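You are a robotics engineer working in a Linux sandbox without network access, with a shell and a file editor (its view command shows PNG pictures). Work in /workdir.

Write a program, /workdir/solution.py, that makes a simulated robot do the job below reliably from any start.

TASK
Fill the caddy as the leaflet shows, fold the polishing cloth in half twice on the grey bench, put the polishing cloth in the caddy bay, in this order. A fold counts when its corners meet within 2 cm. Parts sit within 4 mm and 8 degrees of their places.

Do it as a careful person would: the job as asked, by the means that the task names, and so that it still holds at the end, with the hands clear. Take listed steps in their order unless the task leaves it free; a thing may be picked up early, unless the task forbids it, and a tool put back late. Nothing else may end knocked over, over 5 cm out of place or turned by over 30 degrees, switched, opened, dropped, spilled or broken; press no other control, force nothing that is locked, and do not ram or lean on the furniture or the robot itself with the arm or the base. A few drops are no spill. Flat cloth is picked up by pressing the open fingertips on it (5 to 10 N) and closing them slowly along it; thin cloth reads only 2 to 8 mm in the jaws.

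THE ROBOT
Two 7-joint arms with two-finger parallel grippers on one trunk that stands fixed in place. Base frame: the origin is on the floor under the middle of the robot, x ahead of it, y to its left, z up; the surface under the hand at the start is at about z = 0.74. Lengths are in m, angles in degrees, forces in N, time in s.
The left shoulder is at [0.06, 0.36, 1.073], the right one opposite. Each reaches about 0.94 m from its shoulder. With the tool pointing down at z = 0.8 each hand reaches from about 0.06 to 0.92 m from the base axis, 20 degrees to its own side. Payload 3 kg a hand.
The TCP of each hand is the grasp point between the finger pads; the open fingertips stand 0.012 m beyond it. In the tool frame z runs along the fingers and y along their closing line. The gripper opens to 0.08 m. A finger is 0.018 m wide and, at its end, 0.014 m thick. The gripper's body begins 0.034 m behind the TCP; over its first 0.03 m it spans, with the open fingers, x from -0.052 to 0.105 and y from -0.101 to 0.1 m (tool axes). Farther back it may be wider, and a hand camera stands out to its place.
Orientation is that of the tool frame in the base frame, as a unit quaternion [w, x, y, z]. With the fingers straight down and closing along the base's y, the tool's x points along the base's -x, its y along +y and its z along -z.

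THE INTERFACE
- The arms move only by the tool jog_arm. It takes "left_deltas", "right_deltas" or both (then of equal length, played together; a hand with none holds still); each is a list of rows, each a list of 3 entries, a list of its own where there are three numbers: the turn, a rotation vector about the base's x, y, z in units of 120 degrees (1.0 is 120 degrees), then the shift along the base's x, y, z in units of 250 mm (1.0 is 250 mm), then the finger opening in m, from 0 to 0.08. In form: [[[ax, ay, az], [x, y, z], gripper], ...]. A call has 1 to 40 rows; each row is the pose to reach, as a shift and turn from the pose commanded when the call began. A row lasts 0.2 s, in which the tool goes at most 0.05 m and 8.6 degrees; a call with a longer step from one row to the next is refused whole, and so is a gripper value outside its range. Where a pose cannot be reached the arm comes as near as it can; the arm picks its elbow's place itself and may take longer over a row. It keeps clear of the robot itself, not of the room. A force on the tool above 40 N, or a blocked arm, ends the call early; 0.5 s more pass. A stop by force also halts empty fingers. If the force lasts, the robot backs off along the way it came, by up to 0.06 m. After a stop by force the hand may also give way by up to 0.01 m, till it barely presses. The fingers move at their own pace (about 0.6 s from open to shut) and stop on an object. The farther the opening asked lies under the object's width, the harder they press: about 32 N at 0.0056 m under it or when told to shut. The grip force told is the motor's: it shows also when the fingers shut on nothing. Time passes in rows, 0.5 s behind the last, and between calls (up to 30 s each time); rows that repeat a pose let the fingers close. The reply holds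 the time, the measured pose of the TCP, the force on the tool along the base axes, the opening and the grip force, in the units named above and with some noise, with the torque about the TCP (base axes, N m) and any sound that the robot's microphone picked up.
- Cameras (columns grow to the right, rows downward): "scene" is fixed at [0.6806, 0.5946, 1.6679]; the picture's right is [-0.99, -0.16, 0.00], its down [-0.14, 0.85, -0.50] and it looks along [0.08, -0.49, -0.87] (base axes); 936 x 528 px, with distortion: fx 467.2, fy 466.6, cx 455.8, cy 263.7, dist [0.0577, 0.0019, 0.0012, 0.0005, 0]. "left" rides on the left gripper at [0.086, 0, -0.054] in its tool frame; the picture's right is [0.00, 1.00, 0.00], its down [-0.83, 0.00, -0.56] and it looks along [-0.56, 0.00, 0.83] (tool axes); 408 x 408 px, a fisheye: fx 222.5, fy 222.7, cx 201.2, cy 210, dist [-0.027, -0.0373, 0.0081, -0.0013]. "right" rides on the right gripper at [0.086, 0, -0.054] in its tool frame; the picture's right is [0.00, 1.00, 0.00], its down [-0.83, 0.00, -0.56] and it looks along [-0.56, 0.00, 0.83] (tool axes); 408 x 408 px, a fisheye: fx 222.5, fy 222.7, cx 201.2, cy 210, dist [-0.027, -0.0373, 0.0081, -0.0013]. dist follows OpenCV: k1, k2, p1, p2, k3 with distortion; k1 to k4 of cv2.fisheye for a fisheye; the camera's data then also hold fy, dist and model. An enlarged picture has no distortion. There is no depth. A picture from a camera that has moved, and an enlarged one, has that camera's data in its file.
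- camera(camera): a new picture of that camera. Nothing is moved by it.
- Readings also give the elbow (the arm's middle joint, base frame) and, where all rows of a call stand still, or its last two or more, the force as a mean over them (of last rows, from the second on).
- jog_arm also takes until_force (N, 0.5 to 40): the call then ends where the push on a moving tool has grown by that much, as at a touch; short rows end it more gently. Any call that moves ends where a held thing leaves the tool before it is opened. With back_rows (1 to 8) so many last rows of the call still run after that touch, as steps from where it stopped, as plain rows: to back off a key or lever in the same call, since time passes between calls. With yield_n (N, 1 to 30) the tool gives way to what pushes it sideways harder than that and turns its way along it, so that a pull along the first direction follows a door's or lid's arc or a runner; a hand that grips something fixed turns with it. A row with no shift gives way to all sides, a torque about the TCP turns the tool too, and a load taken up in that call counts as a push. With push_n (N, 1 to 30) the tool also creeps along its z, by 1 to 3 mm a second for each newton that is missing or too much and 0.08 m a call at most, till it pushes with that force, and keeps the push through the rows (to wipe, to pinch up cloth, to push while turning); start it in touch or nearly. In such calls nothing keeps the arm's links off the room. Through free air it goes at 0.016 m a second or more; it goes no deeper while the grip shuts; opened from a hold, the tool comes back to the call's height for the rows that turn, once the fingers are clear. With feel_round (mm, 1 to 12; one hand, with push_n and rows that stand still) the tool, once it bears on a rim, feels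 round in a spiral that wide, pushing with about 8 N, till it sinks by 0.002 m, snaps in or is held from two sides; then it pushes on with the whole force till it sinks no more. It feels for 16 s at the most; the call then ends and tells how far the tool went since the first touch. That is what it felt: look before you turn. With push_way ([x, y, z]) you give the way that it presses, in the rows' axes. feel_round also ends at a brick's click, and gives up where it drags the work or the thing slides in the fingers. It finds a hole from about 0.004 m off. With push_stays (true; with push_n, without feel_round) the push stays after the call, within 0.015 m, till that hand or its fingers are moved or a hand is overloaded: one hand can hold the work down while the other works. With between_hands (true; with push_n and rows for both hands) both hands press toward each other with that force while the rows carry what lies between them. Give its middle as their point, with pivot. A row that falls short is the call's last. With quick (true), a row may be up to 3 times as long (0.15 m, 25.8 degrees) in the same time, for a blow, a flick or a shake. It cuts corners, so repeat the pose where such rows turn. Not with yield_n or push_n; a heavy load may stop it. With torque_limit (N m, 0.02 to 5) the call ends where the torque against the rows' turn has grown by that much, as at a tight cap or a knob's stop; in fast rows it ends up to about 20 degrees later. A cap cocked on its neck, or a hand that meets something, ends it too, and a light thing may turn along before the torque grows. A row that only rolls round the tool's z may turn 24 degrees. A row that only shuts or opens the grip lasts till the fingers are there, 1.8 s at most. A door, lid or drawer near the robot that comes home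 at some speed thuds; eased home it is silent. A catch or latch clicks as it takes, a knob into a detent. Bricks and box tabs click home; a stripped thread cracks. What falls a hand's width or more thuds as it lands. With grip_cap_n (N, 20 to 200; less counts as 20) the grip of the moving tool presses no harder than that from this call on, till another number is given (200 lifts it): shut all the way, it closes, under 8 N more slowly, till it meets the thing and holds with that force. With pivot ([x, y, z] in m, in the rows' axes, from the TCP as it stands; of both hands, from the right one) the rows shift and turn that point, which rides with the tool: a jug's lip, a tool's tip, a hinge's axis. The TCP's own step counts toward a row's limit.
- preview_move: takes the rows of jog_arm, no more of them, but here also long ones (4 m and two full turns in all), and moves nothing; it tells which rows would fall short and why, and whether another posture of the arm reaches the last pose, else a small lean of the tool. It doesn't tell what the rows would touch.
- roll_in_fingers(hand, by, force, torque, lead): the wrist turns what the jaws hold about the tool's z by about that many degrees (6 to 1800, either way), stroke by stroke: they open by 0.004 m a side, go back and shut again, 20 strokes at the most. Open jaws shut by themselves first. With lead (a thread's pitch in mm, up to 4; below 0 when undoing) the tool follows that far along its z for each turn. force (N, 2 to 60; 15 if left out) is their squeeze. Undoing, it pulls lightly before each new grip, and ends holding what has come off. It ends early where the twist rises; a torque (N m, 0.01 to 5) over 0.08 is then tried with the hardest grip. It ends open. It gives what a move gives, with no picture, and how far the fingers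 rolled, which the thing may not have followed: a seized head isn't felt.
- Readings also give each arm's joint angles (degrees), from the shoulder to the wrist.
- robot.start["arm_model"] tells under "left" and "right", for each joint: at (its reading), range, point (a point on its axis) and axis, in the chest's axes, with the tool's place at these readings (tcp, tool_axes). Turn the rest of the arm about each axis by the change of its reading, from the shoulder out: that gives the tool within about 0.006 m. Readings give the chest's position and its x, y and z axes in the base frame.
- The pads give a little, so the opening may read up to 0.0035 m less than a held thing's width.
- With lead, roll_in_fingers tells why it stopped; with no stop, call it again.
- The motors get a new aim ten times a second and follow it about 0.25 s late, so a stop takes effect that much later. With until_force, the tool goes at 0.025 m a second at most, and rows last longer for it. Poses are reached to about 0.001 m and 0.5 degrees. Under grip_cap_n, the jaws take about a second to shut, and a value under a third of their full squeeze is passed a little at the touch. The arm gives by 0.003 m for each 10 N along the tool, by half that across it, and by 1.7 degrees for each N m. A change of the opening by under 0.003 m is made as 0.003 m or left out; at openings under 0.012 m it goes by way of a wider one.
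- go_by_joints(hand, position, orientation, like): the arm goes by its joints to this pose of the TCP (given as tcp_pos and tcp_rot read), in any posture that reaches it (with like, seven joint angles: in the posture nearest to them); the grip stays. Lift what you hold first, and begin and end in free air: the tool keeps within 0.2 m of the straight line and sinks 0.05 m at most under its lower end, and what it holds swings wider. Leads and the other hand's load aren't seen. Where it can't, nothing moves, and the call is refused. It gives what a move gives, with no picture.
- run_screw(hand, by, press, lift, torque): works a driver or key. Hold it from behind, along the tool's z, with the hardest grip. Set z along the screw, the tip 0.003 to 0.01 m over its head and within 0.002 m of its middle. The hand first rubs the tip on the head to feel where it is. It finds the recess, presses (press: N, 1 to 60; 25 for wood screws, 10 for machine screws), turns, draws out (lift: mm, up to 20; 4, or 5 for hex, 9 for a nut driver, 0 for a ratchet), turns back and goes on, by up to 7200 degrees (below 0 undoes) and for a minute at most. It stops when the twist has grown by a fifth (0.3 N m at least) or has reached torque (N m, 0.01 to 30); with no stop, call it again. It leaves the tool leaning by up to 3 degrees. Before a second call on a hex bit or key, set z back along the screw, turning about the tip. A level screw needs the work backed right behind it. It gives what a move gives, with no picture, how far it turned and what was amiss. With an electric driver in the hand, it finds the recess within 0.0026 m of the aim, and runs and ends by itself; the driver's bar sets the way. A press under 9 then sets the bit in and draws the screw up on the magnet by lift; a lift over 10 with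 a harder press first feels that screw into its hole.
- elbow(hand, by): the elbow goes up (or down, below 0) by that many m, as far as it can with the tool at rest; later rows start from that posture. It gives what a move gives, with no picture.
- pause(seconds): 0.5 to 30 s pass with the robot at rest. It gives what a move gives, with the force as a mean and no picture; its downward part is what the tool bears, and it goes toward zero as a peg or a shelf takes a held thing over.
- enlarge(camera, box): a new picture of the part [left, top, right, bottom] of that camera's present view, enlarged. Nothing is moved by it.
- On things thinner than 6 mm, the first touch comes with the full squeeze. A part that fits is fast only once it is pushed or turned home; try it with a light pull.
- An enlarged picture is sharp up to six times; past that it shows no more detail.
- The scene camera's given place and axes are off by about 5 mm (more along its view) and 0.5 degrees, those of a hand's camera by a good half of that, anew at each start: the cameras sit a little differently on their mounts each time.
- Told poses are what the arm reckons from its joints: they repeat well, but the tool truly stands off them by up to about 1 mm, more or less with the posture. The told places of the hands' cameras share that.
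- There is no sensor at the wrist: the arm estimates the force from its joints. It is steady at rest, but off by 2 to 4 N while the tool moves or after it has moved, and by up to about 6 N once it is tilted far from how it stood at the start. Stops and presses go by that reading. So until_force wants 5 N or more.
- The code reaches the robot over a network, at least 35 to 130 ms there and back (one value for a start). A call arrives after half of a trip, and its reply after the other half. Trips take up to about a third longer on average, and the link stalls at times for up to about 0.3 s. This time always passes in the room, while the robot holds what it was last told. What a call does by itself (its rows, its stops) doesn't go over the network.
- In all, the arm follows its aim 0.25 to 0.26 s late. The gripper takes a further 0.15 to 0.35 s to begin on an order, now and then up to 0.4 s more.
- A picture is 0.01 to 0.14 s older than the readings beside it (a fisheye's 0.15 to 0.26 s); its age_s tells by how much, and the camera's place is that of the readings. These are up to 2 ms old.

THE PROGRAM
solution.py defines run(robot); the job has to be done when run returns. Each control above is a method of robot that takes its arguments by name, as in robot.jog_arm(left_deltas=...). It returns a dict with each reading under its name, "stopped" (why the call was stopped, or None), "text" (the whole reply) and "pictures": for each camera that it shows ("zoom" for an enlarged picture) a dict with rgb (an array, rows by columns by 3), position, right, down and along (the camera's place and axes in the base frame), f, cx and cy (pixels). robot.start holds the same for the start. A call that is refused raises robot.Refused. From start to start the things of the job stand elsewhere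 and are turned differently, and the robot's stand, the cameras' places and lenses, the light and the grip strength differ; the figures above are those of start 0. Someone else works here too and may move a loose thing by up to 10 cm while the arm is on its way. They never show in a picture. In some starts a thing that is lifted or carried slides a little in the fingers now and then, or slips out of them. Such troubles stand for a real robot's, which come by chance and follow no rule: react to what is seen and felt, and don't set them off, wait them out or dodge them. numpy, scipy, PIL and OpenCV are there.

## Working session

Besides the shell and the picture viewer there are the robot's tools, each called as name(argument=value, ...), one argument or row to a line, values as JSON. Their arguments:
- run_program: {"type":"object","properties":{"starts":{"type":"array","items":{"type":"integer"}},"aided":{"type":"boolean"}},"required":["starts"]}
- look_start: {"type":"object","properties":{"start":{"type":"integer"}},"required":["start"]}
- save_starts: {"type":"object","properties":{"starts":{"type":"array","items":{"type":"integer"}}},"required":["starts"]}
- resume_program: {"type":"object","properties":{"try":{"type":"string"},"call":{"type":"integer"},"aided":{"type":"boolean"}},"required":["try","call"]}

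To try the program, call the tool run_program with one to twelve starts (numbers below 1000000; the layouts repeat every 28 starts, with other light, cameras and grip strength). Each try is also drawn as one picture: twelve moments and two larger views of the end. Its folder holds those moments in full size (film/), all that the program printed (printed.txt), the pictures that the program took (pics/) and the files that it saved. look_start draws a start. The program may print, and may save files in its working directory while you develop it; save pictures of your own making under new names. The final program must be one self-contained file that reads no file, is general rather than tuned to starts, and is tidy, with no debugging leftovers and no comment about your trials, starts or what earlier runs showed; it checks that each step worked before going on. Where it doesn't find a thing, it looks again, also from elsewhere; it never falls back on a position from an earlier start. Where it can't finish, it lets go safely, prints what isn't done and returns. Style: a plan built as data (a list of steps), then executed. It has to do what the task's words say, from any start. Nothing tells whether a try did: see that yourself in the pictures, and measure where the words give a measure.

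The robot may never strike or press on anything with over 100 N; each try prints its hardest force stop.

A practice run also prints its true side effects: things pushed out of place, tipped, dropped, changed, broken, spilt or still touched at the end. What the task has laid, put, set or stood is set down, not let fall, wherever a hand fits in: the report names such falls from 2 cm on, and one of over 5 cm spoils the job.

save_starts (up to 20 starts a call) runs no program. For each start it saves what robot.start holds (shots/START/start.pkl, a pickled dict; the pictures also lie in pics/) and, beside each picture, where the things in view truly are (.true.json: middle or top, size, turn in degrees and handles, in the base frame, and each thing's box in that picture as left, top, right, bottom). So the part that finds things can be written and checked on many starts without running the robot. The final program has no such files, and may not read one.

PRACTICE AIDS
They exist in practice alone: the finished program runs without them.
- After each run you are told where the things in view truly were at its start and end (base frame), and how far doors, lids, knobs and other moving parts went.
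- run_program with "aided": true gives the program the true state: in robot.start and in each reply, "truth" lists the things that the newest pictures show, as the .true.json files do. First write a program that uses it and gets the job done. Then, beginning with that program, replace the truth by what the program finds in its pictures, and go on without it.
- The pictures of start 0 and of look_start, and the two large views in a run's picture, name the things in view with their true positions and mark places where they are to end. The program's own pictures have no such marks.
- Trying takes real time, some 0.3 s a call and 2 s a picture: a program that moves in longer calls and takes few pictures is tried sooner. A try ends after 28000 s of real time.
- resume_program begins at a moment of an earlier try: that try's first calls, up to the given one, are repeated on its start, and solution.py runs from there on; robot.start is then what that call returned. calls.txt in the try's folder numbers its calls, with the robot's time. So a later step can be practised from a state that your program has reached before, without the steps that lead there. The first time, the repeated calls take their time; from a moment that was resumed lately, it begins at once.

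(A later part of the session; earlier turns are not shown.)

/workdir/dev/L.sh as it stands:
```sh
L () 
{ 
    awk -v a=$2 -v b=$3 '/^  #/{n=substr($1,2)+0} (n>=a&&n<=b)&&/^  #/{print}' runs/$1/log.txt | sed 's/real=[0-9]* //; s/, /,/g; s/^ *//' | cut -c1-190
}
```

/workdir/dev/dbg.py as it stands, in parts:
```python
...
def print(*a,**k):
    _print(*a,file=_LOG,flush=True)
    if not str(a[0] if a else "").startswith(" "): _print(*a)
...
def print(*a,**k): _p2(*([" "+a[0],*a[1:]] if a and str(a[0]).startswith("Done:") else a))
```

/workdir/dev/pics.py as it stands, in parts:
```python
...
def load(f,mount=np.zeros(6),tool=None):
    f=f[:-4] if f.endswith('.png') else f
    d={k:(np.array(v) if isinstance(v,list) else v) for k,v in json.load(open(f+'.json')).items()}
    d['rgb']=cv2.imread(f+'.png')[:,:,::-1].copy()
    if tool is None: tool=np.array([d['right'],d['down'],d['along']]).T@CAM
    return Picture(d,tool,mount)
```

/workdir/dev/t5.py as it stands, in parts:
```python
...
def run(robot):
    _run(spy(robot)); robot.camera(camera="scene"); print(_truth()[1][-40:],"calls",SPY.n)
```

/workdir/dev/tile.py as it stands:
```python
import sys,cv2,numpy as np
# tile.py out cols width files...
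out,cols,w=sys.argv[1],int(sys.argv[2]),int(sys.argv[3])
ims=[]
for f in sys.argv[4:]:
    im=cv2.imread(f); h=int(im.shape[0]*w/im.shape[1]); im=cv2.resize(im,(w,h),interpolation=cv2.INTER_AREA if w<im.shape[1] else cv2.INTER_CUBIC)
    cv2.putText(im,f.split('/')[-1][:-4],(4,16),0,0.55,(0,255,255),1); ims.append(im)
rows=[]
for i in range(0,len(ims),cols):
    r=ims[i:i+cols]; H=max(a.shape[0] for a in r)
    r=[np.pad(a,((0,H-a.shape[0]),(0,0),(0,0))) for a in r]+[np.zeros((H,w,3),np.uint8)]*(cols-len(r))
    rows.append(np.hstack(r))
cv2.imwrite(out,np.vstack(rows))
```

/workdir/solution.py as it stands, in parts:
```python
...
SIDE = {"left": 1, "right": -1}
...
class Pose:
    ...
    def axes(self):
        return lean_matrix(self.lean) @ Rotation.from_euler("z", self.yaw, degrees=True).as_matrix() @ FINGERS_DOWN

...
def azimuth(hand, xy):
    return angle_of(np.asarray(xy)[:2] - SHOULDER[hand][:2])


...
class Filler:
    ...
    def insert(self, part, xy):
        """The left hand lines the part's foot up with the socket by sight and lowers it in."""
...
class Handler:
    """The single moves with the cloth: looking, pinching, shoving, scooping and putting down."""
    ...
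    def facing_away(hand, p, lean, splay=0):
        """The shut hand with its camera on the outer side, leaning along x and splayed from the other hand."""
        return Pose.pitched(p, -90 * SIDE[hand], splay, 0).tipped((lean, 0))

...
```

run_program(
  starts=[22,17,4,1,15,12],
  aided=true,
)

```text
start 22: the program ran to its end; ended at 521 s after 332 calls; force stops 0; side effects: none; picture: runs/047_start22/film.png
truly, at the start (base frame, m): care caddy middle [0.601, 0.253, 0.752], turned 5.0 degrees; pocket spray middle [0.488, -0.275, 0.789], turned -90.0 degrees; swab tube middle [0.578, -0.275, 0.776], turned -90.0 degrees; dusting brush middle [0.4, -0.246, 0.781], turned -101.0 degrees; polishing cloth middle [0.491, -0.014, 0.755], its own corners [[0.523, 0.052, 0.746], [0.46, 0.009, 0.741], [0.449, -0.133, 0.741], [0.595, 0.013, 0.741]], 25% lying open; grey bench top [0.688, 0.075, 0.74], turned -90.0 degrees; caddy bay top [0.603, 0.225, 0.744], turned 5.0 degrees; care caddy leaflet middle [0.893, 0.155, 0.873], turned -81.0 degrees
truly, at the end (base frame, m): care caddy middle [0.6, 0.254, 0.752], turned 5.0 degrees; pocket spray middle [0.524, 0.345, 0.793], turned -3.0 degrees; swab tube middle [0.596, 0.353, 0.78], turned -121.0 degrees; dusting brush middle [0.658, 0.357, 0.785], turned -21.0 degrees; polishing cloth middle [0.491, -0.014, 0.755], its own corners [[0.523, 0.052, 0.746], [0.46, 0.009, 0.741], [0.449, -0.133, 0.741], [0.595, 0.013, 0.741]], 25% lying open; grey bench top [0.688, 0.075, 0.74], turned -90.0 degrees; caddy bay top [0.603, 0.226, 0.744], turned 5.0 degrees; care caddy leaflet middle [0.893, 0.155, 0.873], turned -81.0 degrees
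Trouble (stand the dusting brush in its socket): the dusting brush lies on its side
Not done: stand the dusting brush in its socket
Not done: spread the cloth out
Not done: fold the cloth in half
Not done: fold the cloth in half again
Not done: press the fold flat
Not done: lay the cloth in the bay
Not done: see that the cloth lies within the bay
06, 82] diag 199,135 fold1 142 worst 206 calls 331

start 17: the program ran to its end; ended at 666 s after 402 calls; force stops 0; side effects: none; picture: runs/047_start17/film.png
truly, at the start (base frame, m): care caddy middle [0.539, 0.36, 0.752], turned -89.0 degrees; pocket spray middle [0.538, -0.225, 0.789], turned -90.0 degrees; swab tube middle [0.63, -0.202, 0.776], turned -96.0 degrees; dusting brush middle [0.442, -0.206, 0.781], turned -87.0 degrees; polishing cloth middle [0.541, 0.036, 0.755], its own corners [[0.573, 0.102, 0.746], [0.51, 0.059, 0.741], [0.499, -0.083, 0.741], [0.645, 0.063, 0.741]], 25% lying open; grey bench top [0.738, 0.125, 0.74], turned -90.0 degrees; caddy bay top [0.511, 0.359, 0.744], turned -89.0 degrees
truly, at the end (base frame, m): care caddy middle [0.539, 0.36, 0.752], turned -89.0 degrees; pocket spray middle [0.634, 0.428, 0.793], turned -6.0 degrees; swab tube middle [0.636, 0.358, 0.78], turned -19.0 degrees; dusting brush middle [0.637, 0.294, 0.785], turned -34.0 degrees; polishing cloth middle [0.501, -0.023, 0.757], its own corners [[0.491, -0.08, 0.741], [0.471, 0.006, 0.741], [0.435, 0.019, 0.744], [0.454, -0.12, 0.741]], 23% lying open; grey bench top [0.738, 0.125, 0.74], turned -90.0 degrees; caddy bay top [0.511, 0.359, 0.744], turned -89.0 degrees
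Trouble (see that the cloth lies within the bay): the cloth does not come to lie within the bay
Trouble (see that the cloth lies within the bay): the folded cloth's corners do not meet
Trouble (spread the cloth out): the cloth is no longer where it was
Trouble (spread the cloth out): the cloth is no longer where it was
Trouble (spread the cloth out): the cloth is no longer where it was
Trouble (spread the cloth out): the cloth is no longer where it was
Not done: spread the cloth out
Not done: fold the cloth in half
Not done: fold the cloth in half again
Not done: press the fold flat
Not done: lay the cloth in the bay
Not done: see that the cloth lies within the bay
140, 54] diag 114,127 fold1 54 worst 140 calls 401

start 4: the program ran to its end; ended at 379 s after 239 calls; force stops 0; side effects: none; picture: runs/047_start4/film.png
truly, at the start (base frame, m): care caddy middle [0.783, 0.377, 0.752], turned 89.0 degrees; pocket spray middle [0.638, -0.275, 0.789], turned -90.0 degrees; swab tube middle [0.739, -0.257, 0.776], turned -97.0 degrees; dusting brush middle [0.523, -0.277, 0.781], turned -110.0 degrees; polishing cloth middle [0.641, -0.014, 0.755], its own corners [[0.673, 0.052, 0.746], [0.61, 0.009, 0.741], [0.599, -0.133, 0.741], [0.745, 0.013, 0.741]], 25% lying open; grey bench top [0.838, 0.075, 0.74], turned -90.0 degrees; caddy bay top [0.811, 0.377, 0.744], turned 89.0 degrees
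truly, at the end (base frame, m): care caddy middle [0.782, 0.379, 0.752], turned 88.0 degrees; pocket spray middle [0.682, 0.315, 0.793], turned -25.0 degrees; swab tube middle [0.684, 0.385, 0.78], turned -69.0 degrees; dusting brush middle [0.523, -0.277, 0.781], turned -110.0 degrees; polishing cloth middle [0.641, -0.014, 0.755], its own corners [[0.673, 0.052, 0.746], [0.61, 0.009, 0.741], [0.599, -0.133, 0.741], [0.745, 0.013, 0.741]], 25% lying open; grey bench top [0.838, 0.075, 0.74], turned -90.0 degrees; caddy bay top [0.81, 0.378, 0.744], turned 88.0 degrees
Trouble (stand the swab tube in its socket): the fingers met something above the swab tube
Trouble (stand the swab tube in its socket): the fingers met something above the swab tube
Trouble (stand the swab tube in its socket): the fingers met something above the swab tube
Trouble (stand the swab tube in its socket): the fingers met something above the swab tube
Not done: stand the swab tube in its socket
Not done: stand the dusting brush in its socket
Not done: spread the cloth out
Not done: fold the cloth in half
Not done: fold the cloth in half again
Not done: press the fold flat
Not done: lay the cloth in the bay
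Not done: see that the cloth lies within the bay
06, 82] diag 199,135 fold1 142 worst 206 calls 238

start 1: the program ran to its end; ended at 233 s after 144 calls; force stops 0; side effects: none; picture: runs/047_start1/film.png
truly, at the start (base frame, m): care caddy middle [0.838, 0.248, 0.752], turned 18.0 degrees; pocket spray middle [0.688, -0.275, 0.789], turned -90.0 degrees; swab tube middle [0.797, -0.27, 0.776], turned -88.0 degrees; dusting brush middle [0.593, -0.246, 0.781], turned -83.0 degrees; polishing cloth middle [0.691, -0.014, 0.755], its own corners [[0.723, 0.052, 0.746], [0.66, 0.008, 0.741], [0.649, -0.133, 0.741], [0.795, 0.013, 0.741]], 25% lying open; grey bench top [0.888, 0.075, 0.74], turned -90.0 degrees; caddy bay top [0.847, 0.221, 0.744], turned 18.0 degrees
truly, at the end (base frame, m): care caddy middle [0.809, 0.265, 0.752], turned 20.0 degrees; pocket spray middle [0.712, 0.334, 0.793], turned -29.0 degrees; swab tube middle [0.8, 0.376, 0.774], turned -51.0 degrees; dusting brush middle [0.593, -0.246, 0.781], turned -83.0 degrees; polishing cloth middle [0.691, -0.014, 0.755], its own corners [[0.723, 0.052, 0.746], [0.66, 0.008, 0.741], [0.649, -0.133, 0.741], [0.795, 0.013, 0.741]], 25% lying open; grey bench top [0.888, 0.075, 0.74], turned -90.0 degrees; caddy bay top [0.819, 0.239, 0.744], turned 20.0 degrees
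Trouble (stand the swab tube in its socket): the swab tube is no longer where it was
Trouble (stand the swab tube in its socket): stopped in row 3 (left hand): the held thing left the tool; the commanded pose is now the measured one
Trouble (stand the swab tube in its socket): the swab tube lies on its side
Not done: stand the swab tube in its socket
Not done: stand the dusting brush in its socket
Not done: spread the cloth out
Not done: fold the cloth in half
Not done: fold the cloth in half again
Not done: press the fold flat
Not done: lay the cloth in the bay
Not done: see that the cloth lies within the bay
06, 82] diag 199,135 fold1 141 worst 206 calls 143

start 15: the program ran to its end; ended at 1433 s after 861 calls; force stops 1, the hardest at 47 N; side effects: none; picture: runs/047_start15/film.png
truly, at the start (base frame, m): care caddy middle [0.854, 0.251, 0.752], turned -9.0 degrees; pocket spray middle [0.738, -0.225, 0.789], turned -90.0 degrees; swab tube middle [0.83, -0.226, 0.776], turned -90.0 degrees; dusting brush middle [0.627, -0.216, 0.781], turned -68.0 degrees; polishing cloth middle [0.739, 0.039, 0.754], its own corners [[0.771, 0.109, 0.741], [0.704, 0.051, 0.741], [0.688, -0.074, 0.741], [0.853, 0.071, 0.741]], 28% lying open; grey bench top [0.938, 0.125, 0.74], turned -90.0 degrees; caddy bay top [0.85, 0.223, 0.744], turned -9.0 degrees
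truly, at the end (base frame, m): care caddy middle [0.813, 0.255, 0.752], turned -9.0 degrees; pocket spray middle [0.76, 0.368, 0.796], turned -35.0 degrees; swab tube middle [0.833, 0.352, 0.78], turned 2.0 degrees; dusting brush middle [0.896, 0.341, 0.785], turned -21.0 degrees; polishing cloth middle [0.661, -0.11, 0.744], its own corners [[0.553, -0.29, 0.75], [0.776, -0.171, 0.741], [0.739, 0.078, 0.742], [0.65, -0.033, 0.741]], 79% lying open; grey bench top [0.938, 0.125, 0.74], turned -90.0 degrees; caddy bay top [0.809, 0.227, 0.744], turned -9.0 degrees
Trouble (lay the cloth in the bay): stopped in row 22 (left hand): the force on the tool passed its limit at 47 N (the readings are from after the stop); the commanded pose is now the measured one
Trouble (lay the cloth in the bay): the folded cloth's corners do not meet
Trouble (spread the cloth out): the cloth is no longer where it was
Trouble (spread the cloth out): the cloth does not come to lie flat
Trouble (spread the cloth out): the cloth does not come to lie flat
Trouble (spread the cloth out): the cloth does not come to lie flat
Not done: spread the cloth out
Not done: fold the cloth in half
Not done: fold the cloth in half again
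Not done: press the fold flat
Not done: lay the cloth in the bay
Not done: see that the cloth lies within the bay
2, 275] diag 412,187 fold1 253 worst 412 calls 860

start 12: the program ran to its end; ended at 1802 s after 1029 calls; force stops 0; side effects: none; picture: runs/047_start12/film.png
truly, at the start (base frame, m): care caddy middle [0.586, 0.401, 0.752], turned -89.0 degrees; pocket spray middle [0.588, -0.225, 0.789], turned -90.0 degrees; swab tube middle [0.684, -0.216, 0.776], turned -70.0 degrees; dusting brush middle [0.479, -0.218, 0.781], turned -70.0 degrees; polishing cloth middle [0.591, 0.036, 0.755], its own corners [[0.623, 0.102, 0.746], [0.56, 0.059, 0.741], [0.549, -0.083, 0.741], [0.695, 0.063, 0.741]], 25% lying open; grey bench top [0.788, 0.125, 0.74], turned -90.0 degrees; caddy bay top [0.558, 0.401, 0.744], turned -89.0 degrees; care caddy leaflet middle [0.989, 0.118, 0.873], turned -87.0 degrees
truly, at the end (base frame, m): care caddy middle [0.586, 0.401, 0.752], turned -89.0 degrees; pocket spray middle [0.683, 0.468, 0.793], turned -10.0 degrees; swab tube middle [0.683, 0.398, 0.78], turned 4.0 degrees; dusting brush middle [0.684, 0.334, 0.785], turned 2.0 degrees; polishing cloth middle [0.566, -0.043, 0.758], its own corners [[0.514, -0.031, 0.746], [0.621, -0.144, 0.744], [0.515, -0.055, 0.746], [0.548, 0.042, 0.757]], 32% lying open; grey bench top [0.788, 0.125, 0.74], turned -90.0 degrees; caddy bay top [0.558, 0.401, 0.744], turned -89.0 degrees
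Trouble (fold the cloth in half again): the cloth is not in the fingers
Trouble (spread the cloth out): the cloth does not come to lie flat
Trouble (spread the cloth out): the cloth is no longer where it was
Trouble (spread the cloth out): the cloth is not in the fingers
Trouble (spread the cloth out): the cloth is no longer where it was
Not done: spread the cloth out
Not done: fold the cloth in half
Not done: fold the cloth in half again
Not done: press the fold flat
Not done: lay the cloth in the bay
Not done: see that the cloth lies within the bay
103, 81] diag 24,200 fold1 138 worst 200 calls 1028
```

```bash
cd /workdir; for s in 22 17 4 1 15 12; do echo -n "$s: "; grep -h "stands_in" runs/047_start$s/log.txt | awk '{printf "%s:%s ",$3,$NF}'; echo; done; python3 - <<'E'
import re,glob,subprocess
# pictures taken by the check
fs=[]
for s in (22,4):
    L=open(f'runs/047_start{s}/log.txt').read().split('\n'); pics=sorted(p for p in glob.glob(f'runs/047_start{s}/pics/*.png') if '/000_' not in p); k=-1; n=0
    for l in L:
        if re.match(r'  #\d+ (camera|enlarge)',l): k+=1
        if 'stands_in' in l and 'False' in l and n<2: fs.append(pics[k]); n+=1
print(fs); subprocess.run(['python3','dev/tile.py','out/a.png','4','408']+fs)
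E
awk '/^  #/{n=substr($1,2)+0} (n>=104&&n<=144){print}' runs/047_start1/log.txt | sed 's/real=[0-9]* //; s/, /,/g; s/^ *//' | cut -c1-170
```

```text
22: pocket:np.True_ swab:np.False_ swab:np.False_ swab:np.False_ swab:np.False_ swab:np.True_ dusting:np.False_ 
17: pocket:np.True_ swab:np.True_ dusting:np.True_ 
4: pocket:np.True_ swab:np.False_ swab:np.False_ swab:np.False_ 
1: pocket:np.True_ swab:np.False_ 
15: pocket:np.True_ swab:np.True_ dusting:np.True_ 
12: pocket:np.True_ swab:np.True_ dusting:np.True_ 
['runs/047_start22/pics/137_left.png', 'runs/047_start22/pics/181_left.png', 'runs/047_start4/pics/137_left.png', 'runs/047_start4/pics/193_left.png']
#104 t=167.1 n=2  l [0.8107,0.3432,0.8748] F[-0.3,-0.5,-2.7] w0.0432 ey0.38 
#105 t=169.5 n=9  l [0.7839,0.2484,1.0593] F[0.0,-0.4,-2.0] w0.0432 ey0.34 
#106 camera {'camera': 'left'}
> find_caddy   -> {'centre': '[0.8558,0.234]','yaw': '-159.7500'} TRUE [0.838,0.248,0.752] 18.0
#107 t=172.8 n=8  l [0.8505,0.1486,0.9308] F[-0.1,-0.8,-0.9] w0.0432 ey0.31 
#108 camera {'camera': 'left'}
> stands_in swab tube  -> np.False_ 
#109 t=175.7 n=11  r [0.6119,-0.1793,0.9864] F[0.1,0.3,0.3] w0.0799 ey-0.33 
#110 camera {'camera': 'right'}
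> find_part dusting brush  -> {'foot': '[0.5933,-0.2478,0.74]','axis': '[0.0,0.0,1.0]'} TRUE [0.593,-0.246,0.781] tilt 0 z [0.74,0.823]
#111 t=179.1 n=11  l [0.519,0.3292,1.0] F[-1.9,-0.8,-1.7] w0.0799 ey0.34 
#112 t=180.8 n=6  r [0.5759,-0.1319,0.9872] F[0.4,-0.4,-0.6] w0.0799 ey-0.32 
#113 t=183.2 n=9  r [0.5393,-0.0837,0.9863] F[1.1,-0.1,-1.5] w0.0799 ey-0.32 
#114 camera {'camera': 'right'}
> find_part swab tube  -> {'foot': '[0.819,0.3514,0.74]','axis': '[0.0,0.0,1.0]'} TRUE [0.81,0.343,0.78] tilt 0 z [0.744,0.816]
> find_part dusting brush  -> {'foot': '[0.5946,-0.2485,0.74]','axis': '[0.0,0.0,1.0]'} TRUE [0.593,-0.246,0.781] tilt 0 z [0.74,0.823]
== insert at call 114 real 284 swab tube
#115 t=186.5 n=11  l [0.797,0.2333,1.0592] F[-2.0,-1.0,-1.6] w0.0799 ey0.34 
#116 camera {'camera': 'left'}
> find_caddy   -> {'centre': '[0.8566,0.234]','yaw': '-159.0000'} TRUE [0.838,0.248,0.752] 18.0
== draw_caddy at call 116 real 290
#117 t=189.2 n=4  l [0.797,0.2333,1.0591] F[-1.9,-1.1,-1.4] w0.0799 ey0.34 
#118 camera {'camera': 'left'}
> find_caddy   -> {'centre': '[0.8566,0.234]','yaw': '-159.0000'} TRUE [0.838,0.248,0.752] 18.0
#119 t=193.9 n=13  l [0.7467,0.2447,0.7952] F[1.2,-0.1,-2.0] w0.0342 ey0.38 
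#120 t=196.0 n=8 {'until_force': 8} l [0.7466,0.2449,0.7614] F[0.7,1.0,-0.4] w0.0342 ey0.37 
#121 t=197.8 n=1 {'grip_cap_n': 30} l [0.7469,0.2439,0.7612] F[-0.5,-1.0,-1.6] w0.004 ey0.37 
#122 t=199.4 n=5  l [0.7085,0.2548,0.7611] F[4.8,-0.5,-1.7] w0.004 ey0.38 
#123 t=200.6 n=1  l [0.7082,0.2558,0.7611] F[0.7,0.0,-0.9] w0.0198 ey0.38 
#124 t=201.7 n=3  l [0.7078,0.2555,0.8743] F[0.7,0.1,-3.3] w0.0198 ey0.39 
#125 t=204.7 n=12  l [0.798,0.2331,1.0588] F[-0.5,0.3,-3.9] w0.0198 ey0.34 
#126 camera {'camera': 'left'}
> find_caddy   -> {'centre': '[0.8246,0.2508]','yaw': '-156.0000'} TRUE [0.809,0.265,0.752] 20.0
#127 t=208.0 n=9  l [0.8182,0.3508,0.8813] F[-0.8,-0.6,-1.1] w0.0569 ey0.39 
#128 camera {'camera': 'left'}
> find_part swab tube  -> {'foot': '[0.7817,0.3609,0.74]','axis': '[0.0,0.0,1.0]'} TRUE [0.778,0.359,0.78] tilt 0 z [0.744,0.816]
Trouble (stand the swab tube in its socket): the swab tube is no longer where it was
#129 t=210.9 n=10  l [0.5192,0.3293,0.9997] F[-1.0,-0.2,-0.2] w0.0799 ey0.34 | r [0.5198,-0.3306,1.0001] F[-0.9,-1.4,0.7] w0.0799 ey-0.35 
== seat at call 129 real 326 swab tube
#130 t=213.5 n=10  l [0.7822,0.3721,0.9448] F[-0.4,-1.1,-0.5] w0.0799 ey0.41 
#131 camera {'camera': 'left'}
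> find_part swab tube  -> {'foot': '[0.7816,0.3583,0.74]','axis': '[0.0,0.0,1.0]'} TRUE [0.778,0.359,0.78] tilt 0 z [0.744,0.816]
== insert at call 131 real 331 swab tube
#132 t=216.5 n=9  l [0.7657,0.25,1.0589] F[-0.7,1.5,-2.3] w0.0799 ey0.34 
#133 camera {'camera': 'left'}
> find_caddy   -> {'centre': '[0.8246,0.2508]','yaw': '-157.5000'} TRUE [0.809,0.265,0.752] 20.0
#134 t=220.2 n=9  l [0.7814,0.3579,0.8809] F[-0.4,-1.1,-2.5] w0.0569 ey0.38 
#135 camera {'camera': 'left'}
> find_part swab tube  -> {'foot': '[0.7842,0.3601,0.74]','axis': '[0.0,0.0,1.0]'} TRUE [0.778,0.359,0.78] tilt 0 z [0.744,0.816]
#136 t=221.6 n=2  l [0.7834,0.3592,0.8324] F[-1.6,-0.2,-2.1] w0.0569 ey0.38 
#137 t=223.3 n=6 {'until_force': 8} l [0.784,0.3593,0.8057] F[-1.1,-1.1,-0.6] w0.0569 ey0.38 
#138 t=224.5 n=1 {'grip_cap_n': 40} l [0.784,0.3594,0.8058] F[-1.0,-1.2,-0.4] w0.0202 ey0.38 
#139 t=225.7 n=3  l [0.7835,0.3593,0.92] F[-0.2,-0.4,-1.7] w0.0 ey0.39 stopped in row 3 (left hand): the held thing left the tool; the commanded pose is now the measured 
Trouble (stand the swab tube in its socket): stopped in row 3 (left hand): the held thing left the tool; the commanded pose is now the measured one
#140 t=227.9 n=8  l [0.5194,0.3302,1.0] F[-0.8,0.5,-3.2] w0.0799 ey0.34 
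== seat at call 140 real 352 swab tube
#141 t=230.3 n=9  l [0.7453,0.3795,0.9445] F[-1.8,-1.0,-2.2] w0.0799 ey0.40 
#142 camera {'camera': 'left'}
> find_part swab tube  -> {'foot': '[0.8666,0.4151,0.7505]','axis': '[-0.7193,-0.6947,0.0]'} TRUE [0.8,0.376,0.774] tilt 89 z [0.761,0.787]
Trouble (stand the swab tube in its socket): the swab tube lies on its side
#143 t=232.8 n=7  l [0.5198,0.3305,1.0002] F[1.1,0.3,-1.7] w0.0799 ey0.35 
Not done: stand the swab tube in its socket
Not done: stand the dusting brush in its socket
Not done: spread the cloth out
Not done: fold the cloth in half
Not done: fold the cloth in half again
Not done: press the fold flat
Not done: lay the cloth in the bay
Not done: see that the cloth lies within the bay
06,82] diag 199,135 fold1 141 worst 206 calls 143
```

View /workdir/out/a.png

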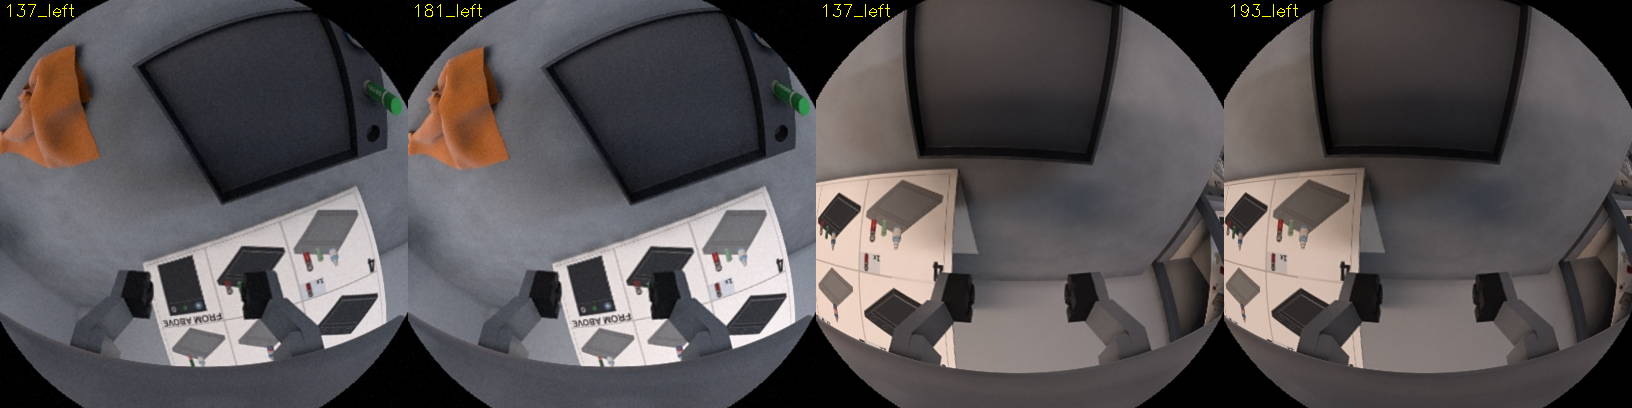

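```bash
cd /workdir; cat > dev/cl.sh <<'E'
#!/bin/bash
# cl.sh run from to : short cloth lines
python3 - "$@" <<'P'
import re,sys
a,b=(int(sys.argv[2]),int(sys.argv[3])) if len(sys.argv)>3 else (0,9999); n=0
L=open(f'/workdir/runs/{sys.argv[1]}/log.txt').read().split('\n'); out=''
for i,l in enumerate(L):
    m=re.match(r'  #(\d+)',l); n=int(m[1]) if m else n
    if not a<=n<=b: continue
    m=re.search(r'> cloth (c\d+) whole (\w+) area ([\d.]+) tips .* sides (\[.*?\]) flaw (\[.*?\]) skew (-?\d+)',l)
    if m and m[2]=='True':
        t=re.search(r'top ([\d.]+) .* fold1 (\d+) worst (\d+)',L[i+1])
        out+=f"\n{m[1]} A{m[3]} {m[4].replace(' ','')} sk{m[6]}"+(f" |T top{t[1]} f1={t[2]} w={t[3]}" if t else '')
    elif m: out+=f" ({m[1]})"
    elif l.startswith(' ==') and 'seat' not in l and 'insert' not in l: out+=f" ={l.split()[1]}@{l.split()[4]}"
    elif l.startswith('Trouble'): out+=f" !!{l.split(': ',1)[1][:60]}@{n}"
print(out)
P
E
for s in 17 15 12; do echo == $s; dev/cl.sh 047_start$s 0 $([ $s = 17 ] && echo 360 || echo 350); done
```

```text
== 17
 =spread@162
c165 A0.0222 [216,41,194,157] sk10 |T top0.792 f1=142 w=206 =peel@165 =take_next_corner@174 (c176) =lay_away@184
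c194 A0.0859 [286,281,298,288] sk18 |T top0.754 f1=286 w=416 =square_up@194
c205 A0.0882 [294,285,301,291] sk3 |T top0.752 f1=290 w=414 =fold_once@205
c207 A0.0882 [294,285,301,292] sk3 |T top0.752 f1=290 w=414
c226 A0.0455 [298,146,305,153] sk1 |T top0.75 f1=7 w=295 =fold_again@226
c228 A0.0456 [298,148,304,153] sk3 |T top0.75 f1=7 w=295
c240 A0.0452 [146,302,152,296] sk-1 |T top0.75 f1=8 w=294 =scoop@240 (c250) (c251)
c263 A0.0229 [158,152,152,149] sk2 |T top0.76 f1=6 w=8 =crease@263
c265 A0.0229 [157,150,153,148] sk3 |T top0.76 f1=6 w=8 =stow@270
c273 A0.0231 [156,151,153,150] sk3 |T top0.756 f1=6 w=8
c285 A0.0230 [151,155,151,151] sk-2 |T top0.756 f1=7 w=10 =scoop@287 =settle@301
c307 A0.0248 [152,157,160,154] sk3 |T top0.759 f1=5 w=6
c318 A0.0249 [153,155,166,154] sk5 |T top0.761 f1=8 w=10
c329 A0.0247 [153,150,165,152] sk1 |T top0.766 f1=13 w=15 !!the cloth does not come to lie within the bay@335 =put_down@335 =settle@337
c342 A0.0248 [160,132,166,153] sk8 |T top0.771 f1=26 w=28 !!the folded cloth's corners do not meet@342 =put_down@342 =spread@344
c346 A0.0249 [161,131,168,153] sk9 |T top0.771 f1=26 w=28 =fetch@346 =put_down@353
== 15
 =draw_caddy@145 =spread@175
c177 A0.0247 [206,93,155,170] sk-18 |T top0.794 f1=126 w=220 =peel@177 =draw_in@177
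c188 A0.0255 [209,50,200,177] sk-15 |T top0.785 f1=128 w=226 =peel@188 =take_next_corner@197 (c199) =lay_away@207
c217 A0.0870 [287,278,301,293] sk6 |T top0.748 f1=291 w=414 =fold_once@217
c219 A0.0869 [287,278,300,293] sk7 |T top0.748 f1=291 w=414
c237 A0.0453 [302,147,302,150] sk6 |T top0.75 f1=13 w=298 =fold_again@237
c239 A0.0452 [302,147,301,150] sk5 |T top0.75 f1=13 w=298
c251 A0.0450 [145,299,150,300] sk-4 |T top0.75 f1=13 w=298 =scoop@251 (c261) (c262)
c272 A0.0230 [156,150,151,151] sk0 |T top0.762 f1=10 w=12 =crease@272
c274 A0.0230 [156,150,151,150] sk-1 |T top0.762 f1=10 w=12 =stow@279
c282 A0.0232 [154,149,149,153] sk2 |T top0.757 f1=9 w=12
c294 A0.0232 [149,156,153,151] sk4 |T top0.757 f1=9 w=12 =scoop@297 !!stopped in row 22 (left hand): the force on the tool passed @308 =put_down@308 =stow@312
c317 A0.0169 [134,152,147,75] sk14 |T top0.774 f1=15 w=29 !!the folded cloth's corners do not meet@317 =put_down@317 =spread@319
c321 A0.0170 [136,153,146,74] sk16 |T top0.774 f1=15 w=29 =peel@321 =take_next_corner@329 (c331) =take_next_corner@332 (c334) =take_next_corner@335 (c337) =take_next_corner@338 (c340) =put_down@340
c349 A0.0191 [140,68,145,153] sk-0 |T top0.785 f1=11 w=69 =peel@349 =draw_in@349
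== 12
 =spread@151
c153 A0.0222 [216,40,194,157] sk11 |T top0.792 f1=142 w=206 =peel@153 =take_next_corner@162 (c164) =lay_away@172
c182 A0.0863 [288,290,297,288] sk19 |T top0.756 f1=286 w=419 =square_up@182
c193 A0.0880 [292,293,300,289] sk5 |T top0.752 f1=288 w=415 =fold_once@193
c195 A0.0880 [292,293,300,290] sk5 |T top0.752 f1=288 w=415
c213 A0.0455 [301,149,303,152] sk3 |T top0.746 f1=7 w=298 =fold_again@213
c215 A0.0456 [301,150,303,153] sk2 |T top0.746 f1=7 w=298
c228 A0.0450 [146,300,152,294] sk-6 |T top0.746 f1=11 w=297 =scoop@228 !!the cloth is not in the fingers@236 =put_down@236 =put_down@243 =spread@247
c252 A0.0226 [246,59,171,116] sk51 |T top0.782 f1=60 w=161 =peel@252 =take_next_corner@260 (c263) =lay_toward@272
c284 A0.0230 [214,129,282,79] sk89 |T top0.771 f1=139 w=230 =peel@284 =take_next_corner@291 (c293) =lay_toward@302
c315 A0.0366 [280,122,213,166] sk15 |T top0.78 f1=198 w=265 =peel@315 =take_next_corner@323 (c325) =take_next_corner@326 (c328) =take_next_corner@329 (c331) =take_next_corner@332 (c334) =put_down@334
c343 A0.0239 [226,140,187,104] sk-123 |T top0.788 f1=165 w=209 =peel@343
```

```bash
cd /workdir; source dev/L.sh; python3 dev/tile.py out/a.png 4 440 runs/047_start17/c307.png runs/047_start17/c329.png runs/047_start15/c294.png runs/047_start15/c317.png; echo 17; L 047_start17 287 301 | cut -c1-130; grep -A1 "cloth c307" runs/047_start17/log.txt | cut -c1-170;  grep "find_caddy" runs/047_start17/log.txt | tail -5; echo 15; L 047_start15 297 311| cut -c1-230; grep "find_caddy" runs/047_start15/log.txt | tail -2; echo 12; L 047_start12 228 237
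```

```text
17
#287 camera {'camera': 'left'}
#288 t=480.8 n=10  r [0.5197,-0.3299,0.9992] F[-0.1,0.1,-2.1] w0.08 ey-0.37 
#289 t=483.0 n=8  l [0.4005,0.1726,0.9672] F[0.6,-1.2,0.9] w0.0558 ey0.35 
#290 t=486.0 n=12  l [0.3168,-0.0233,0.8306] F[1.2,-0.5,0.9] w0.0558 ey0.16 
#291 camera {'camera': 'left'}
#292 t=487.3 n=3  l [0.3171,-0.0228,0.7502] F[2.1,-1.8,0.2] w0.0558 ey0.09 
#293 t=488.1 n=1  l [0.3286,-0.0232,0.7501] F[1.3,-0.1,0.9] w0.0558 ey0.09 
#294 t=489.2 n=1  l [0.3287,-0.0232,0.7502] F[1.4,-0.2,0.8] w0.0297 ey0.09 
#295 t=490.5 n=1  l [0.3241,-0.0234,0.7568] F[1.7,-0.6,-1.7] w0.0238 ey0.09 
#296 t=491.7 n=1 {'grip_cap_n': 40} l [0.3247,-0.0235,0.7584] F[2.2,-1.9,3.4] w0.0045 ey0.09 
#297 t=495.2 n=15  l [0.4222,-0.0231,1.0706] F[3.4,-1.2,0.2] w0.0045 ey0.32 
#298 t=500.4 n=23  l [0.5849,0.4061,1.0706] F[1.4,-0.6,-1.6] w0.0045 ey0.41 
#299 t=505.6 n=23  l [0.466,0.2995,0.7706] F[2.8,-0.1,1.0] w0.0045 ey0.20 
#300 t=506.8 n=1  l [0.4658,0.2993,0.7705] F[2.5,-1.7,0.6] w0.0205 ey0.21 
#301 t=508.9 n=8  l [0.4579,0.2918,0.8347] F[0.3,-1.6,-0.7] w0.0205 ey0.20 
   > cloth c307 whole True area 0.0248 tips [[455, 435], [442, 283], [598, 266], [608, 425]] sides [152, 157, 160, 154] flaw [0.5, 0.6, 6.6, 1.1] skew 3
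         TRUE [[443, 284, 747], [444, 285, 749], [448, 285, 751], [448, 287, 746]] top 0.759 sides [2, 4, 5, 6] diag 6,5 fold1 5 worst 6
   > find_caddy   -> {'centre': '[0.5489, 0.3476]', 'yaw': '-93.0000'} TRUE [0.539, 0.36, 0.752] -89.0
   > find_caddy   -> {'centre': '[0.5421, 0.3644]', 'yaw': '-91.5000'} TRUE [0.539, 0.36, 0.752] -89.0
   > find_caddy   -> {'centre': '[0.5409, 0.3628]', 'yaw': '-89.2500'} TRUE [0.539, 0.36, 0.752] -89.0
   > find_caddy   -> {'centre': '[0.5433, 0.3676]', 'yaw': '-93.0000'} TRUE [0.539, 0.36, 0.752] -89.0
   > find_caddy   -> {'centre': '[0.5425, 0.3696]', 'yaw': '-93.0000'} TRUE [0.539, 0.36, 0.752] -89.0
15
#297 camera {'camera': 'left'}
#298 t=511.9 n=8  l [0.6385,0.1193,0.967] F[0.0,0.5,0.7] w0.056 ey0.34 
#299 t=515.0 n=12  l [0.5165,-0.0232,0.8303] F[-0.5,-1.8,-1.1] w0.056 ey0.26 
#300 camera {'camera': 'left'}
#301 t=516.3 n=3  l [0.5168,-0.0237,0.7505] F[0.0,-0.2,1.6] w0.056 ey0.24 
#302 t=517.3 n=1  l [0.5287,-0.0229,0.7501] F[0.6,-1.3,-0.6] w0.056 ey0.24 
#303 t=518.5 n=1  l [0.5287,-0.0229,0.75] F[0.6,-1.4,-0.6] w0.0301 ey0.24 
#304 t=519.9 n=1  l [0.5242,-0.0234,0.7564] F[1.8,-0.5,-0.7] w0.0239 ey0.24 
#305 t=520.9 n=1 {'grip_cap_n': 40} l [0.5245,-0.0235,0.7578] F[1.8,-0.7,2.6] w0.0043 ey0.24 
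#306 t=524.5 n=15  l [0.6224,-0.0238,1.0703] F[0.0,0.0,-0.7] w0.0041 ey0.31 
#307 t=529.0 n=19  l [0.8861,0.2073,1.0695] F[-0.3,-0.7,0.3] w0.0041 ey0.36 
#308 t=533.9 n=23  l [0.8128,0.292,0.8298] F[-0.3,-1.2,3.5] w0.0041 ey0.46 stopped in row 22 (left hand): the force on the tool passed its limit at 47 N (the readings are from after the stop
#309 t=535.1 n=1  r [0.5202,-0.3295,0.9996] F[-0.1,-0.5,0.2] w0.04 ey-0.40  stops so far: 1,the hardest at 47 N
#310 t=543.1 n=37  l [0.7023,-0.0619,0.7699] F[-0.1,-2.7,2.7] w0.0041 ey0.24  stops so far: 1,the hardest at 47 N
#311 t=548.8 n=1  l [0.7018,-0.061,0.7686] F[-0.4,-1.2,0.8] w0.0401 ey0.24  stops so far: 1,the hardest at 47 N
   > find_caddy   -> {'centre': '[0.8193, 0.262]', 'yaw': '-9.0000'} TRUE [0.821, 0.256, 0.752] -7.0
   > find_caddy   -> {'centre': '[0.8281, 0.242]', 'yaw': '177.0000'} TRUE [0.821, 0.256, 0.752] -7.0
12
#228 enlarge {'camera': 'right','box': [78,26,323,271]}
#229 t=390.6 n=9  l [0.4435,0.1828,0.9352] F[1.1,0.7,0.3] w0.0559 ey0.32 | r [0.4405,-0.0456,0.9602] F[-1.4,-2.4,-0.6] w0.0559 ey-0.33 
#230 t=393.8 n=13  l [0.3667,0.0345,0.8277] F[0.9,-1.3,0.5] w0.0559 ey0.13 | r [0.3677,-0.0714,0.8296] F[-1.5,-1.0,1.5] w0.0559 ey-0.26 
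#231 camera {'camera': 'left'}
#232 t=395.1 n=3  l [0.3668,0.0336,0.7674] F[1.7,-1.5,1.0] w0.0559 ey0.08 | r [0.3675,-0.0714,0.7498] F[-3.2,-1.3,1.0] w0.0559 ey-0.20  left hand out of reach,approached as far as the arm ca
#233 t=395.9 n=1  l [0.3695,0.0345,0.7638] F[0.9,-2.3,1.4] w0.0559 ey0.08 | r [0.3801,-0.0719,0.7502] F[-3.6,-2.2,0.2] w0.0559 ey-0.20  left hand out of reach,approached as far as the arm ca
#234 t=397.2 n=1  l [0.3729,0.0338,0.7602] F[0.0,-1.1,0.3] w0.03 ey0.08 | r [0.3799,-0.072,0.7501] F[-3.7,-1.9,0.2] w0.03 ey-0.20  left hand out of reach,approached as far as the arm can: ro
#235 t=398.5 n=1  l [0.3732,0.0338,0.7602] F[0.4,-0.8,0.3] w0.0239 ey0.08 | r [0.3751,-0.0727,0.7559] F[-2.0,-2.4,-0.4] w0.0251 ey-0.21  left hand out of reach,approached as far as the arm c
#236 t=399.9 n=1 {'grip_cap_n': 40} l [0.3731,0.0339,0.7602] F[0.4,-0.7,0.3] w0.0 ey0.08 | r [0.3757,-0.0723,0.7577] F[-1.7,-1.9,6.0] w0.0027 ey-0.21  left hand out of reach,approached as fa
#237 t=401.3 n=1  l [0.3731,0.0337,0.7594] F[0.8,-0.8,0.9] w0.0399 ey0.08 
```

View /workdir/out/a.png

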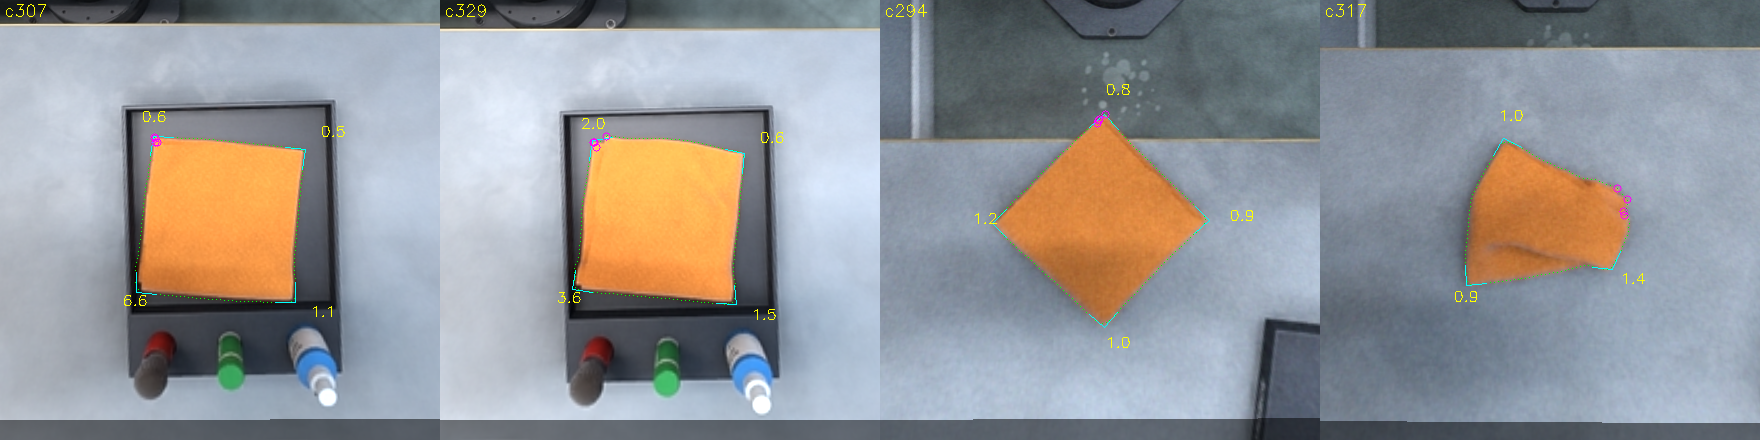

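```bash
cd /workdir; grep -E "^  #(232|234) " runs/047_start12/log.txt | sed 's/.*ey-0.2[0-9]//' ; for r in 17:241:249 15:252:260; do IFS=: read s a b <<< $r; source dev/L.sh; L 047_start$s $a $b | grep -v camera | sed 's/F\[[^]]*\]//g' | cut -c1-150; done; grep -c . runs/047_start12/calls.txt; sed -n '229,232p' runs/047_start12/calls.txt | cut -c1-200; grep -h "out of reach" runs/047_start*/log.txt | sed 's/.*\(left\|right\) hand out of reach/\1/; s/short by.*//; s/row [0-9]*//g; s/rows [0-9, -]*//' | sort | uniq -c | sort -rn | head
```

```text
  left hand out of reach, approached as far as the arm can: row 3 (row 3: joint 6 at its end (1 is at the shoulder); short by 0.019 m and 0.0 degrees)
  left hand out of reach, approached as far as the arm can: row 1 (row 1: joint 6 at its end (1 is at the shoulder); short by 0.012 m and 0.0 degrees)
#241 t=398.5 n=9  l [0.418,0.1818,0.9378]  w0.0558 ey0.33 | r [0.3899,-0.0448,0.9599]  w0.056 ey-0.34 
#242 t=401.7 n=13  l [0.3157,0.0344,0.8297]  w0.0558 ey0.14 | r [0.3161,-0.0713,0.83]  w0.056 ey-0.28 
#244 t=403.0 n=3  l [0.316,0.0344,0.758]  w0.0558 ey0.08 | r [0.3162,-0.0708,0.7504]  w0.056 ey-0.23  left hand out of reach,approached as far as the 
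#245 t=403.8 n=1  l [0.3223,0.0353,0.756]  w0.0558 ey0.08 | r [0.3288,-0.0718,0.7499]  w0.056 ey-0.23  left hand out of reach,approached as far as the
#246 t=405.1 n=1  l [0.324,0.0359,0.7551]  w0.0297 ey0.08 | r [0.3287,-0.0718,0.75]  w0.03 ey-0.23  left hand out of reach,approached as far as the ar
#247 t=406.3 n=1  l [0.3243,0.0351,0.7576]  w0.0238 ey0.08 | r [0.3239,-0.0723,0.7567]  w0.024 ey-0.24 
#248 t=407.5 n=1 {'grip_cap_n': 40} l [0.3243,0.0351,0.7576]  w0.0025 ey0.08 | r [0.3239,-0.0723,0.7567]  w0.0025 ey-0.24 
#249 t=412.3 n=14  l [0.4696,0.0355,0.8757]  w0.0025 ey0.24 | r [0.4697,-0.0727,0.8752]  w0.0025 ey-0.41 
#252 t=430.9 n=9  l [0.518,0.1819,0.9371]  w0.0556 ey0.33 | r [0.5894,-0.0452,0.9602]  w0.0558 ey-0.30 
#253 t=434.1 n=13  l [0.5163,0.0342,0.8303]  w0.0556 ey0.25 | r [0.5169,-0.07,0.8302]  w0.0558 ey-0.26 
#255 t=435.5 n=3  l [0.5171,0.0339,0.7504]  w0.0556 ey0.23 | r [0.517,-0.0708,0.7506]  w0.0558 ey-0.25 
#256 t=436.4 n=1  l [0.5285,0.0339,0.7502]  w0.0556 ey0.23 | r [0.5291,-0.0711,0.7503]  w0.0558 ey-0.25 
#257 t=437.6 n=1  l [0.5287,0.0342,0.75]  w0.0295 ey0.23 | r [0.529,-0.0709,0.7502]  w0.0299 ey-0.25 
#258 t=438.9 n=1  l [0.5238,0.0356,0.7563]  w0.0236 ey0.23 | r [0.5245,-0.0717,0.756]  w0.0238 ey-0.26 
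#259 t=440.2 n=1 {'grip_cap_n': 40} l [0.5247,0.0353,0.758]  w0.0031 ey0.23 | r [0.5245,-0.0718,0.756]  w0.0025 ey-0.26 
#260 t=445.1 n=19  l [0.5658,0.0371,0.8746]  w0.0025 ey0.34 | r [0.5661,-0.0706,0.8749]  w0.0025 ey-0.36 
1029
229 390.6 s jog_arm
230 393.8 s jog_arm
231 393.9 s camera
232 395.1 s jog_arm
      8 left, approached as far as the arm can:  (: joint 6 at its end (1 is at the shoulder); 
      1 left, approached as far as the arm can:  (: the arm is stretched; 
```

```bash
cd /workdir; cat > dev/kin.py <<'E'
import sys,pickle; sys.path.insert(0,'/workdir')
from solution import *
S=pickle.load(open('/workdir/shots/0/start.pkl','rb')); M=S['arm_model']
def fk(hand,q,elbow=False):
    m=M[hand]; R=np.eye(3); t=np.zeros(3); pts=[]
    for j,a in zip(m['joints'],q):
        p=np.array(j['point']); pts.append(R@p+t); r=Rotation.from_rotvec(np.array(j['axis'])*(a-j['at']),degrees=True).as_matrix()
        t=t+R@(p-r@p); R=R@r
    o=np.array([0,0,1.0728])
    return (R@np.array(m['tcp'])+t+o, R@np.array(m['tool_axes']).T, np.array(pts)+o)
E
cd /tmp; python3 - <<'E'
import pickle
S=pickle.load(open('/workdir/shots/0/start.pkl','rb')); M=S['arm_model']; print(M.keys() if hasattr(M,'keys') else M); print(M['left']); print([j['range'] for j in M['right']['joints']] if 'joints' in M['right'] else '')
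E
```

```text
dict_keys(['left', 'right'])
{'at': [6.08, 3.69, 5.22, 123.31, -0.44, 53.04, 11.61], 'range': [[-164.0, 164.0], [-99.0, 99.0], [-164.0, 164.0], [6.0, 174.0], [-164.0, 164.0], [-33.0, 179.0], [-209.0, 119.0]], 'point': [[0.06, 0.36, 0.0], [0.06, 0.36, 0.0], [0.0802, 0.3578, 0.3153], [0.1609, 0.3417, 0.3101], [0.5102, 0.271, 0.145], [0.5102, 0.271, 0.145], [0.5964, 0.2534, 0.038]], 'axis': [[0.0, 0.0, -1.0], [0.106, 0.9944, 0.0], [-0.064, 0.0068, -0.9979], [0.1957, 0.9806, -0.0058], [-0.7827, 0.1598, 0.6015], [0.2003, 0.9797, 0.0003], [0.0003, -0.0004, 1.0]], 'slides': [False, False, False, False, False, False, False], 'tcp': [0.5964, 0.2535, -0.062], 'tool_axes': [[-1.0, -0.0011, 0.0003], [-0.0011, 1.0, 0.0004], [-0.0003, 0.0004, -1.0]]}
```

```bash
cd /workdir; cat > dev/kin.py <<'E'
import sys,pickle; sys.path.insert(0,'/workdir')
from solution import *
S=pickle.load(open('/workdir/shots/0/start.pkl','rb')); M=S['arm_model']; O=np.array([0,0,1.0728])
def fk(hand,q):
    m=M[hand]; R=np.eye(3); t=np.zeros(3); pts=[]
    for p,ax,a0,a in zip(np.array(m['point']),np.array(m['axis']),m['at'],q):
        pts.append(R@p+t); r=Rotation.from_rotvec(ax*(a-a0),degrees=True).as_matrix(); t=t+R@(p-r@p); R=R@r
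    return R@np.array(m['tcp'])+t+O, R@np.array(m['tool_axes']).T, np.array(pts)+O
def ik(hand,pose,q3,q0=None):
    az=azimuth(hand,pose.p); s=SIDE[hand]
    q0=np.array([-s*az,30,q3,130,0,20,s*(pose.yaw-az)]) if q0 is None else q0
    def f(q):
        p,R,_=fk(hand,q); return np.r_[(p-pose.p)*1000,Rotation.from_matrix(R@pose.axes.T).as_rotvec(degrees=True)*3,q[2]-q3]
    r=least_squares(f,q0); return r.x,np.abs(r.fun).max()
def margin(hand,q): r=np.array(M[hand]['range']); return np.minimum(q-r[:,0],r[:,1]-q)
def scan(hand,pose,rng=range(-60,61,15)):
    for q3 in rng:
        q,e=ik(hand,pose,q3); m=margin(hand,q)
        print("  ",q.round().astype(int).tolist(),"err",round(e,1),"margin",round(m.min()),"j",m.argmin()+1,"elbow",fk(hand,q)[2][3].round(2).tolist())
if __name__=="__main__":
  for F,lean in ((0.2814,29),(0.3814,35)):
    for hand,y in (("left",0.033),("right",-0.071)):
        print(F,hand); scan(hand,Handler.facing_away(hand,[F-0.015,y,0.75],lean,10),range(-60,61,20))
E
cd /tmp; python3 /workdir/dev/kin.py
```

```text
0.2814 left
0.2814 right
0.3814 left
0.3814 right
```

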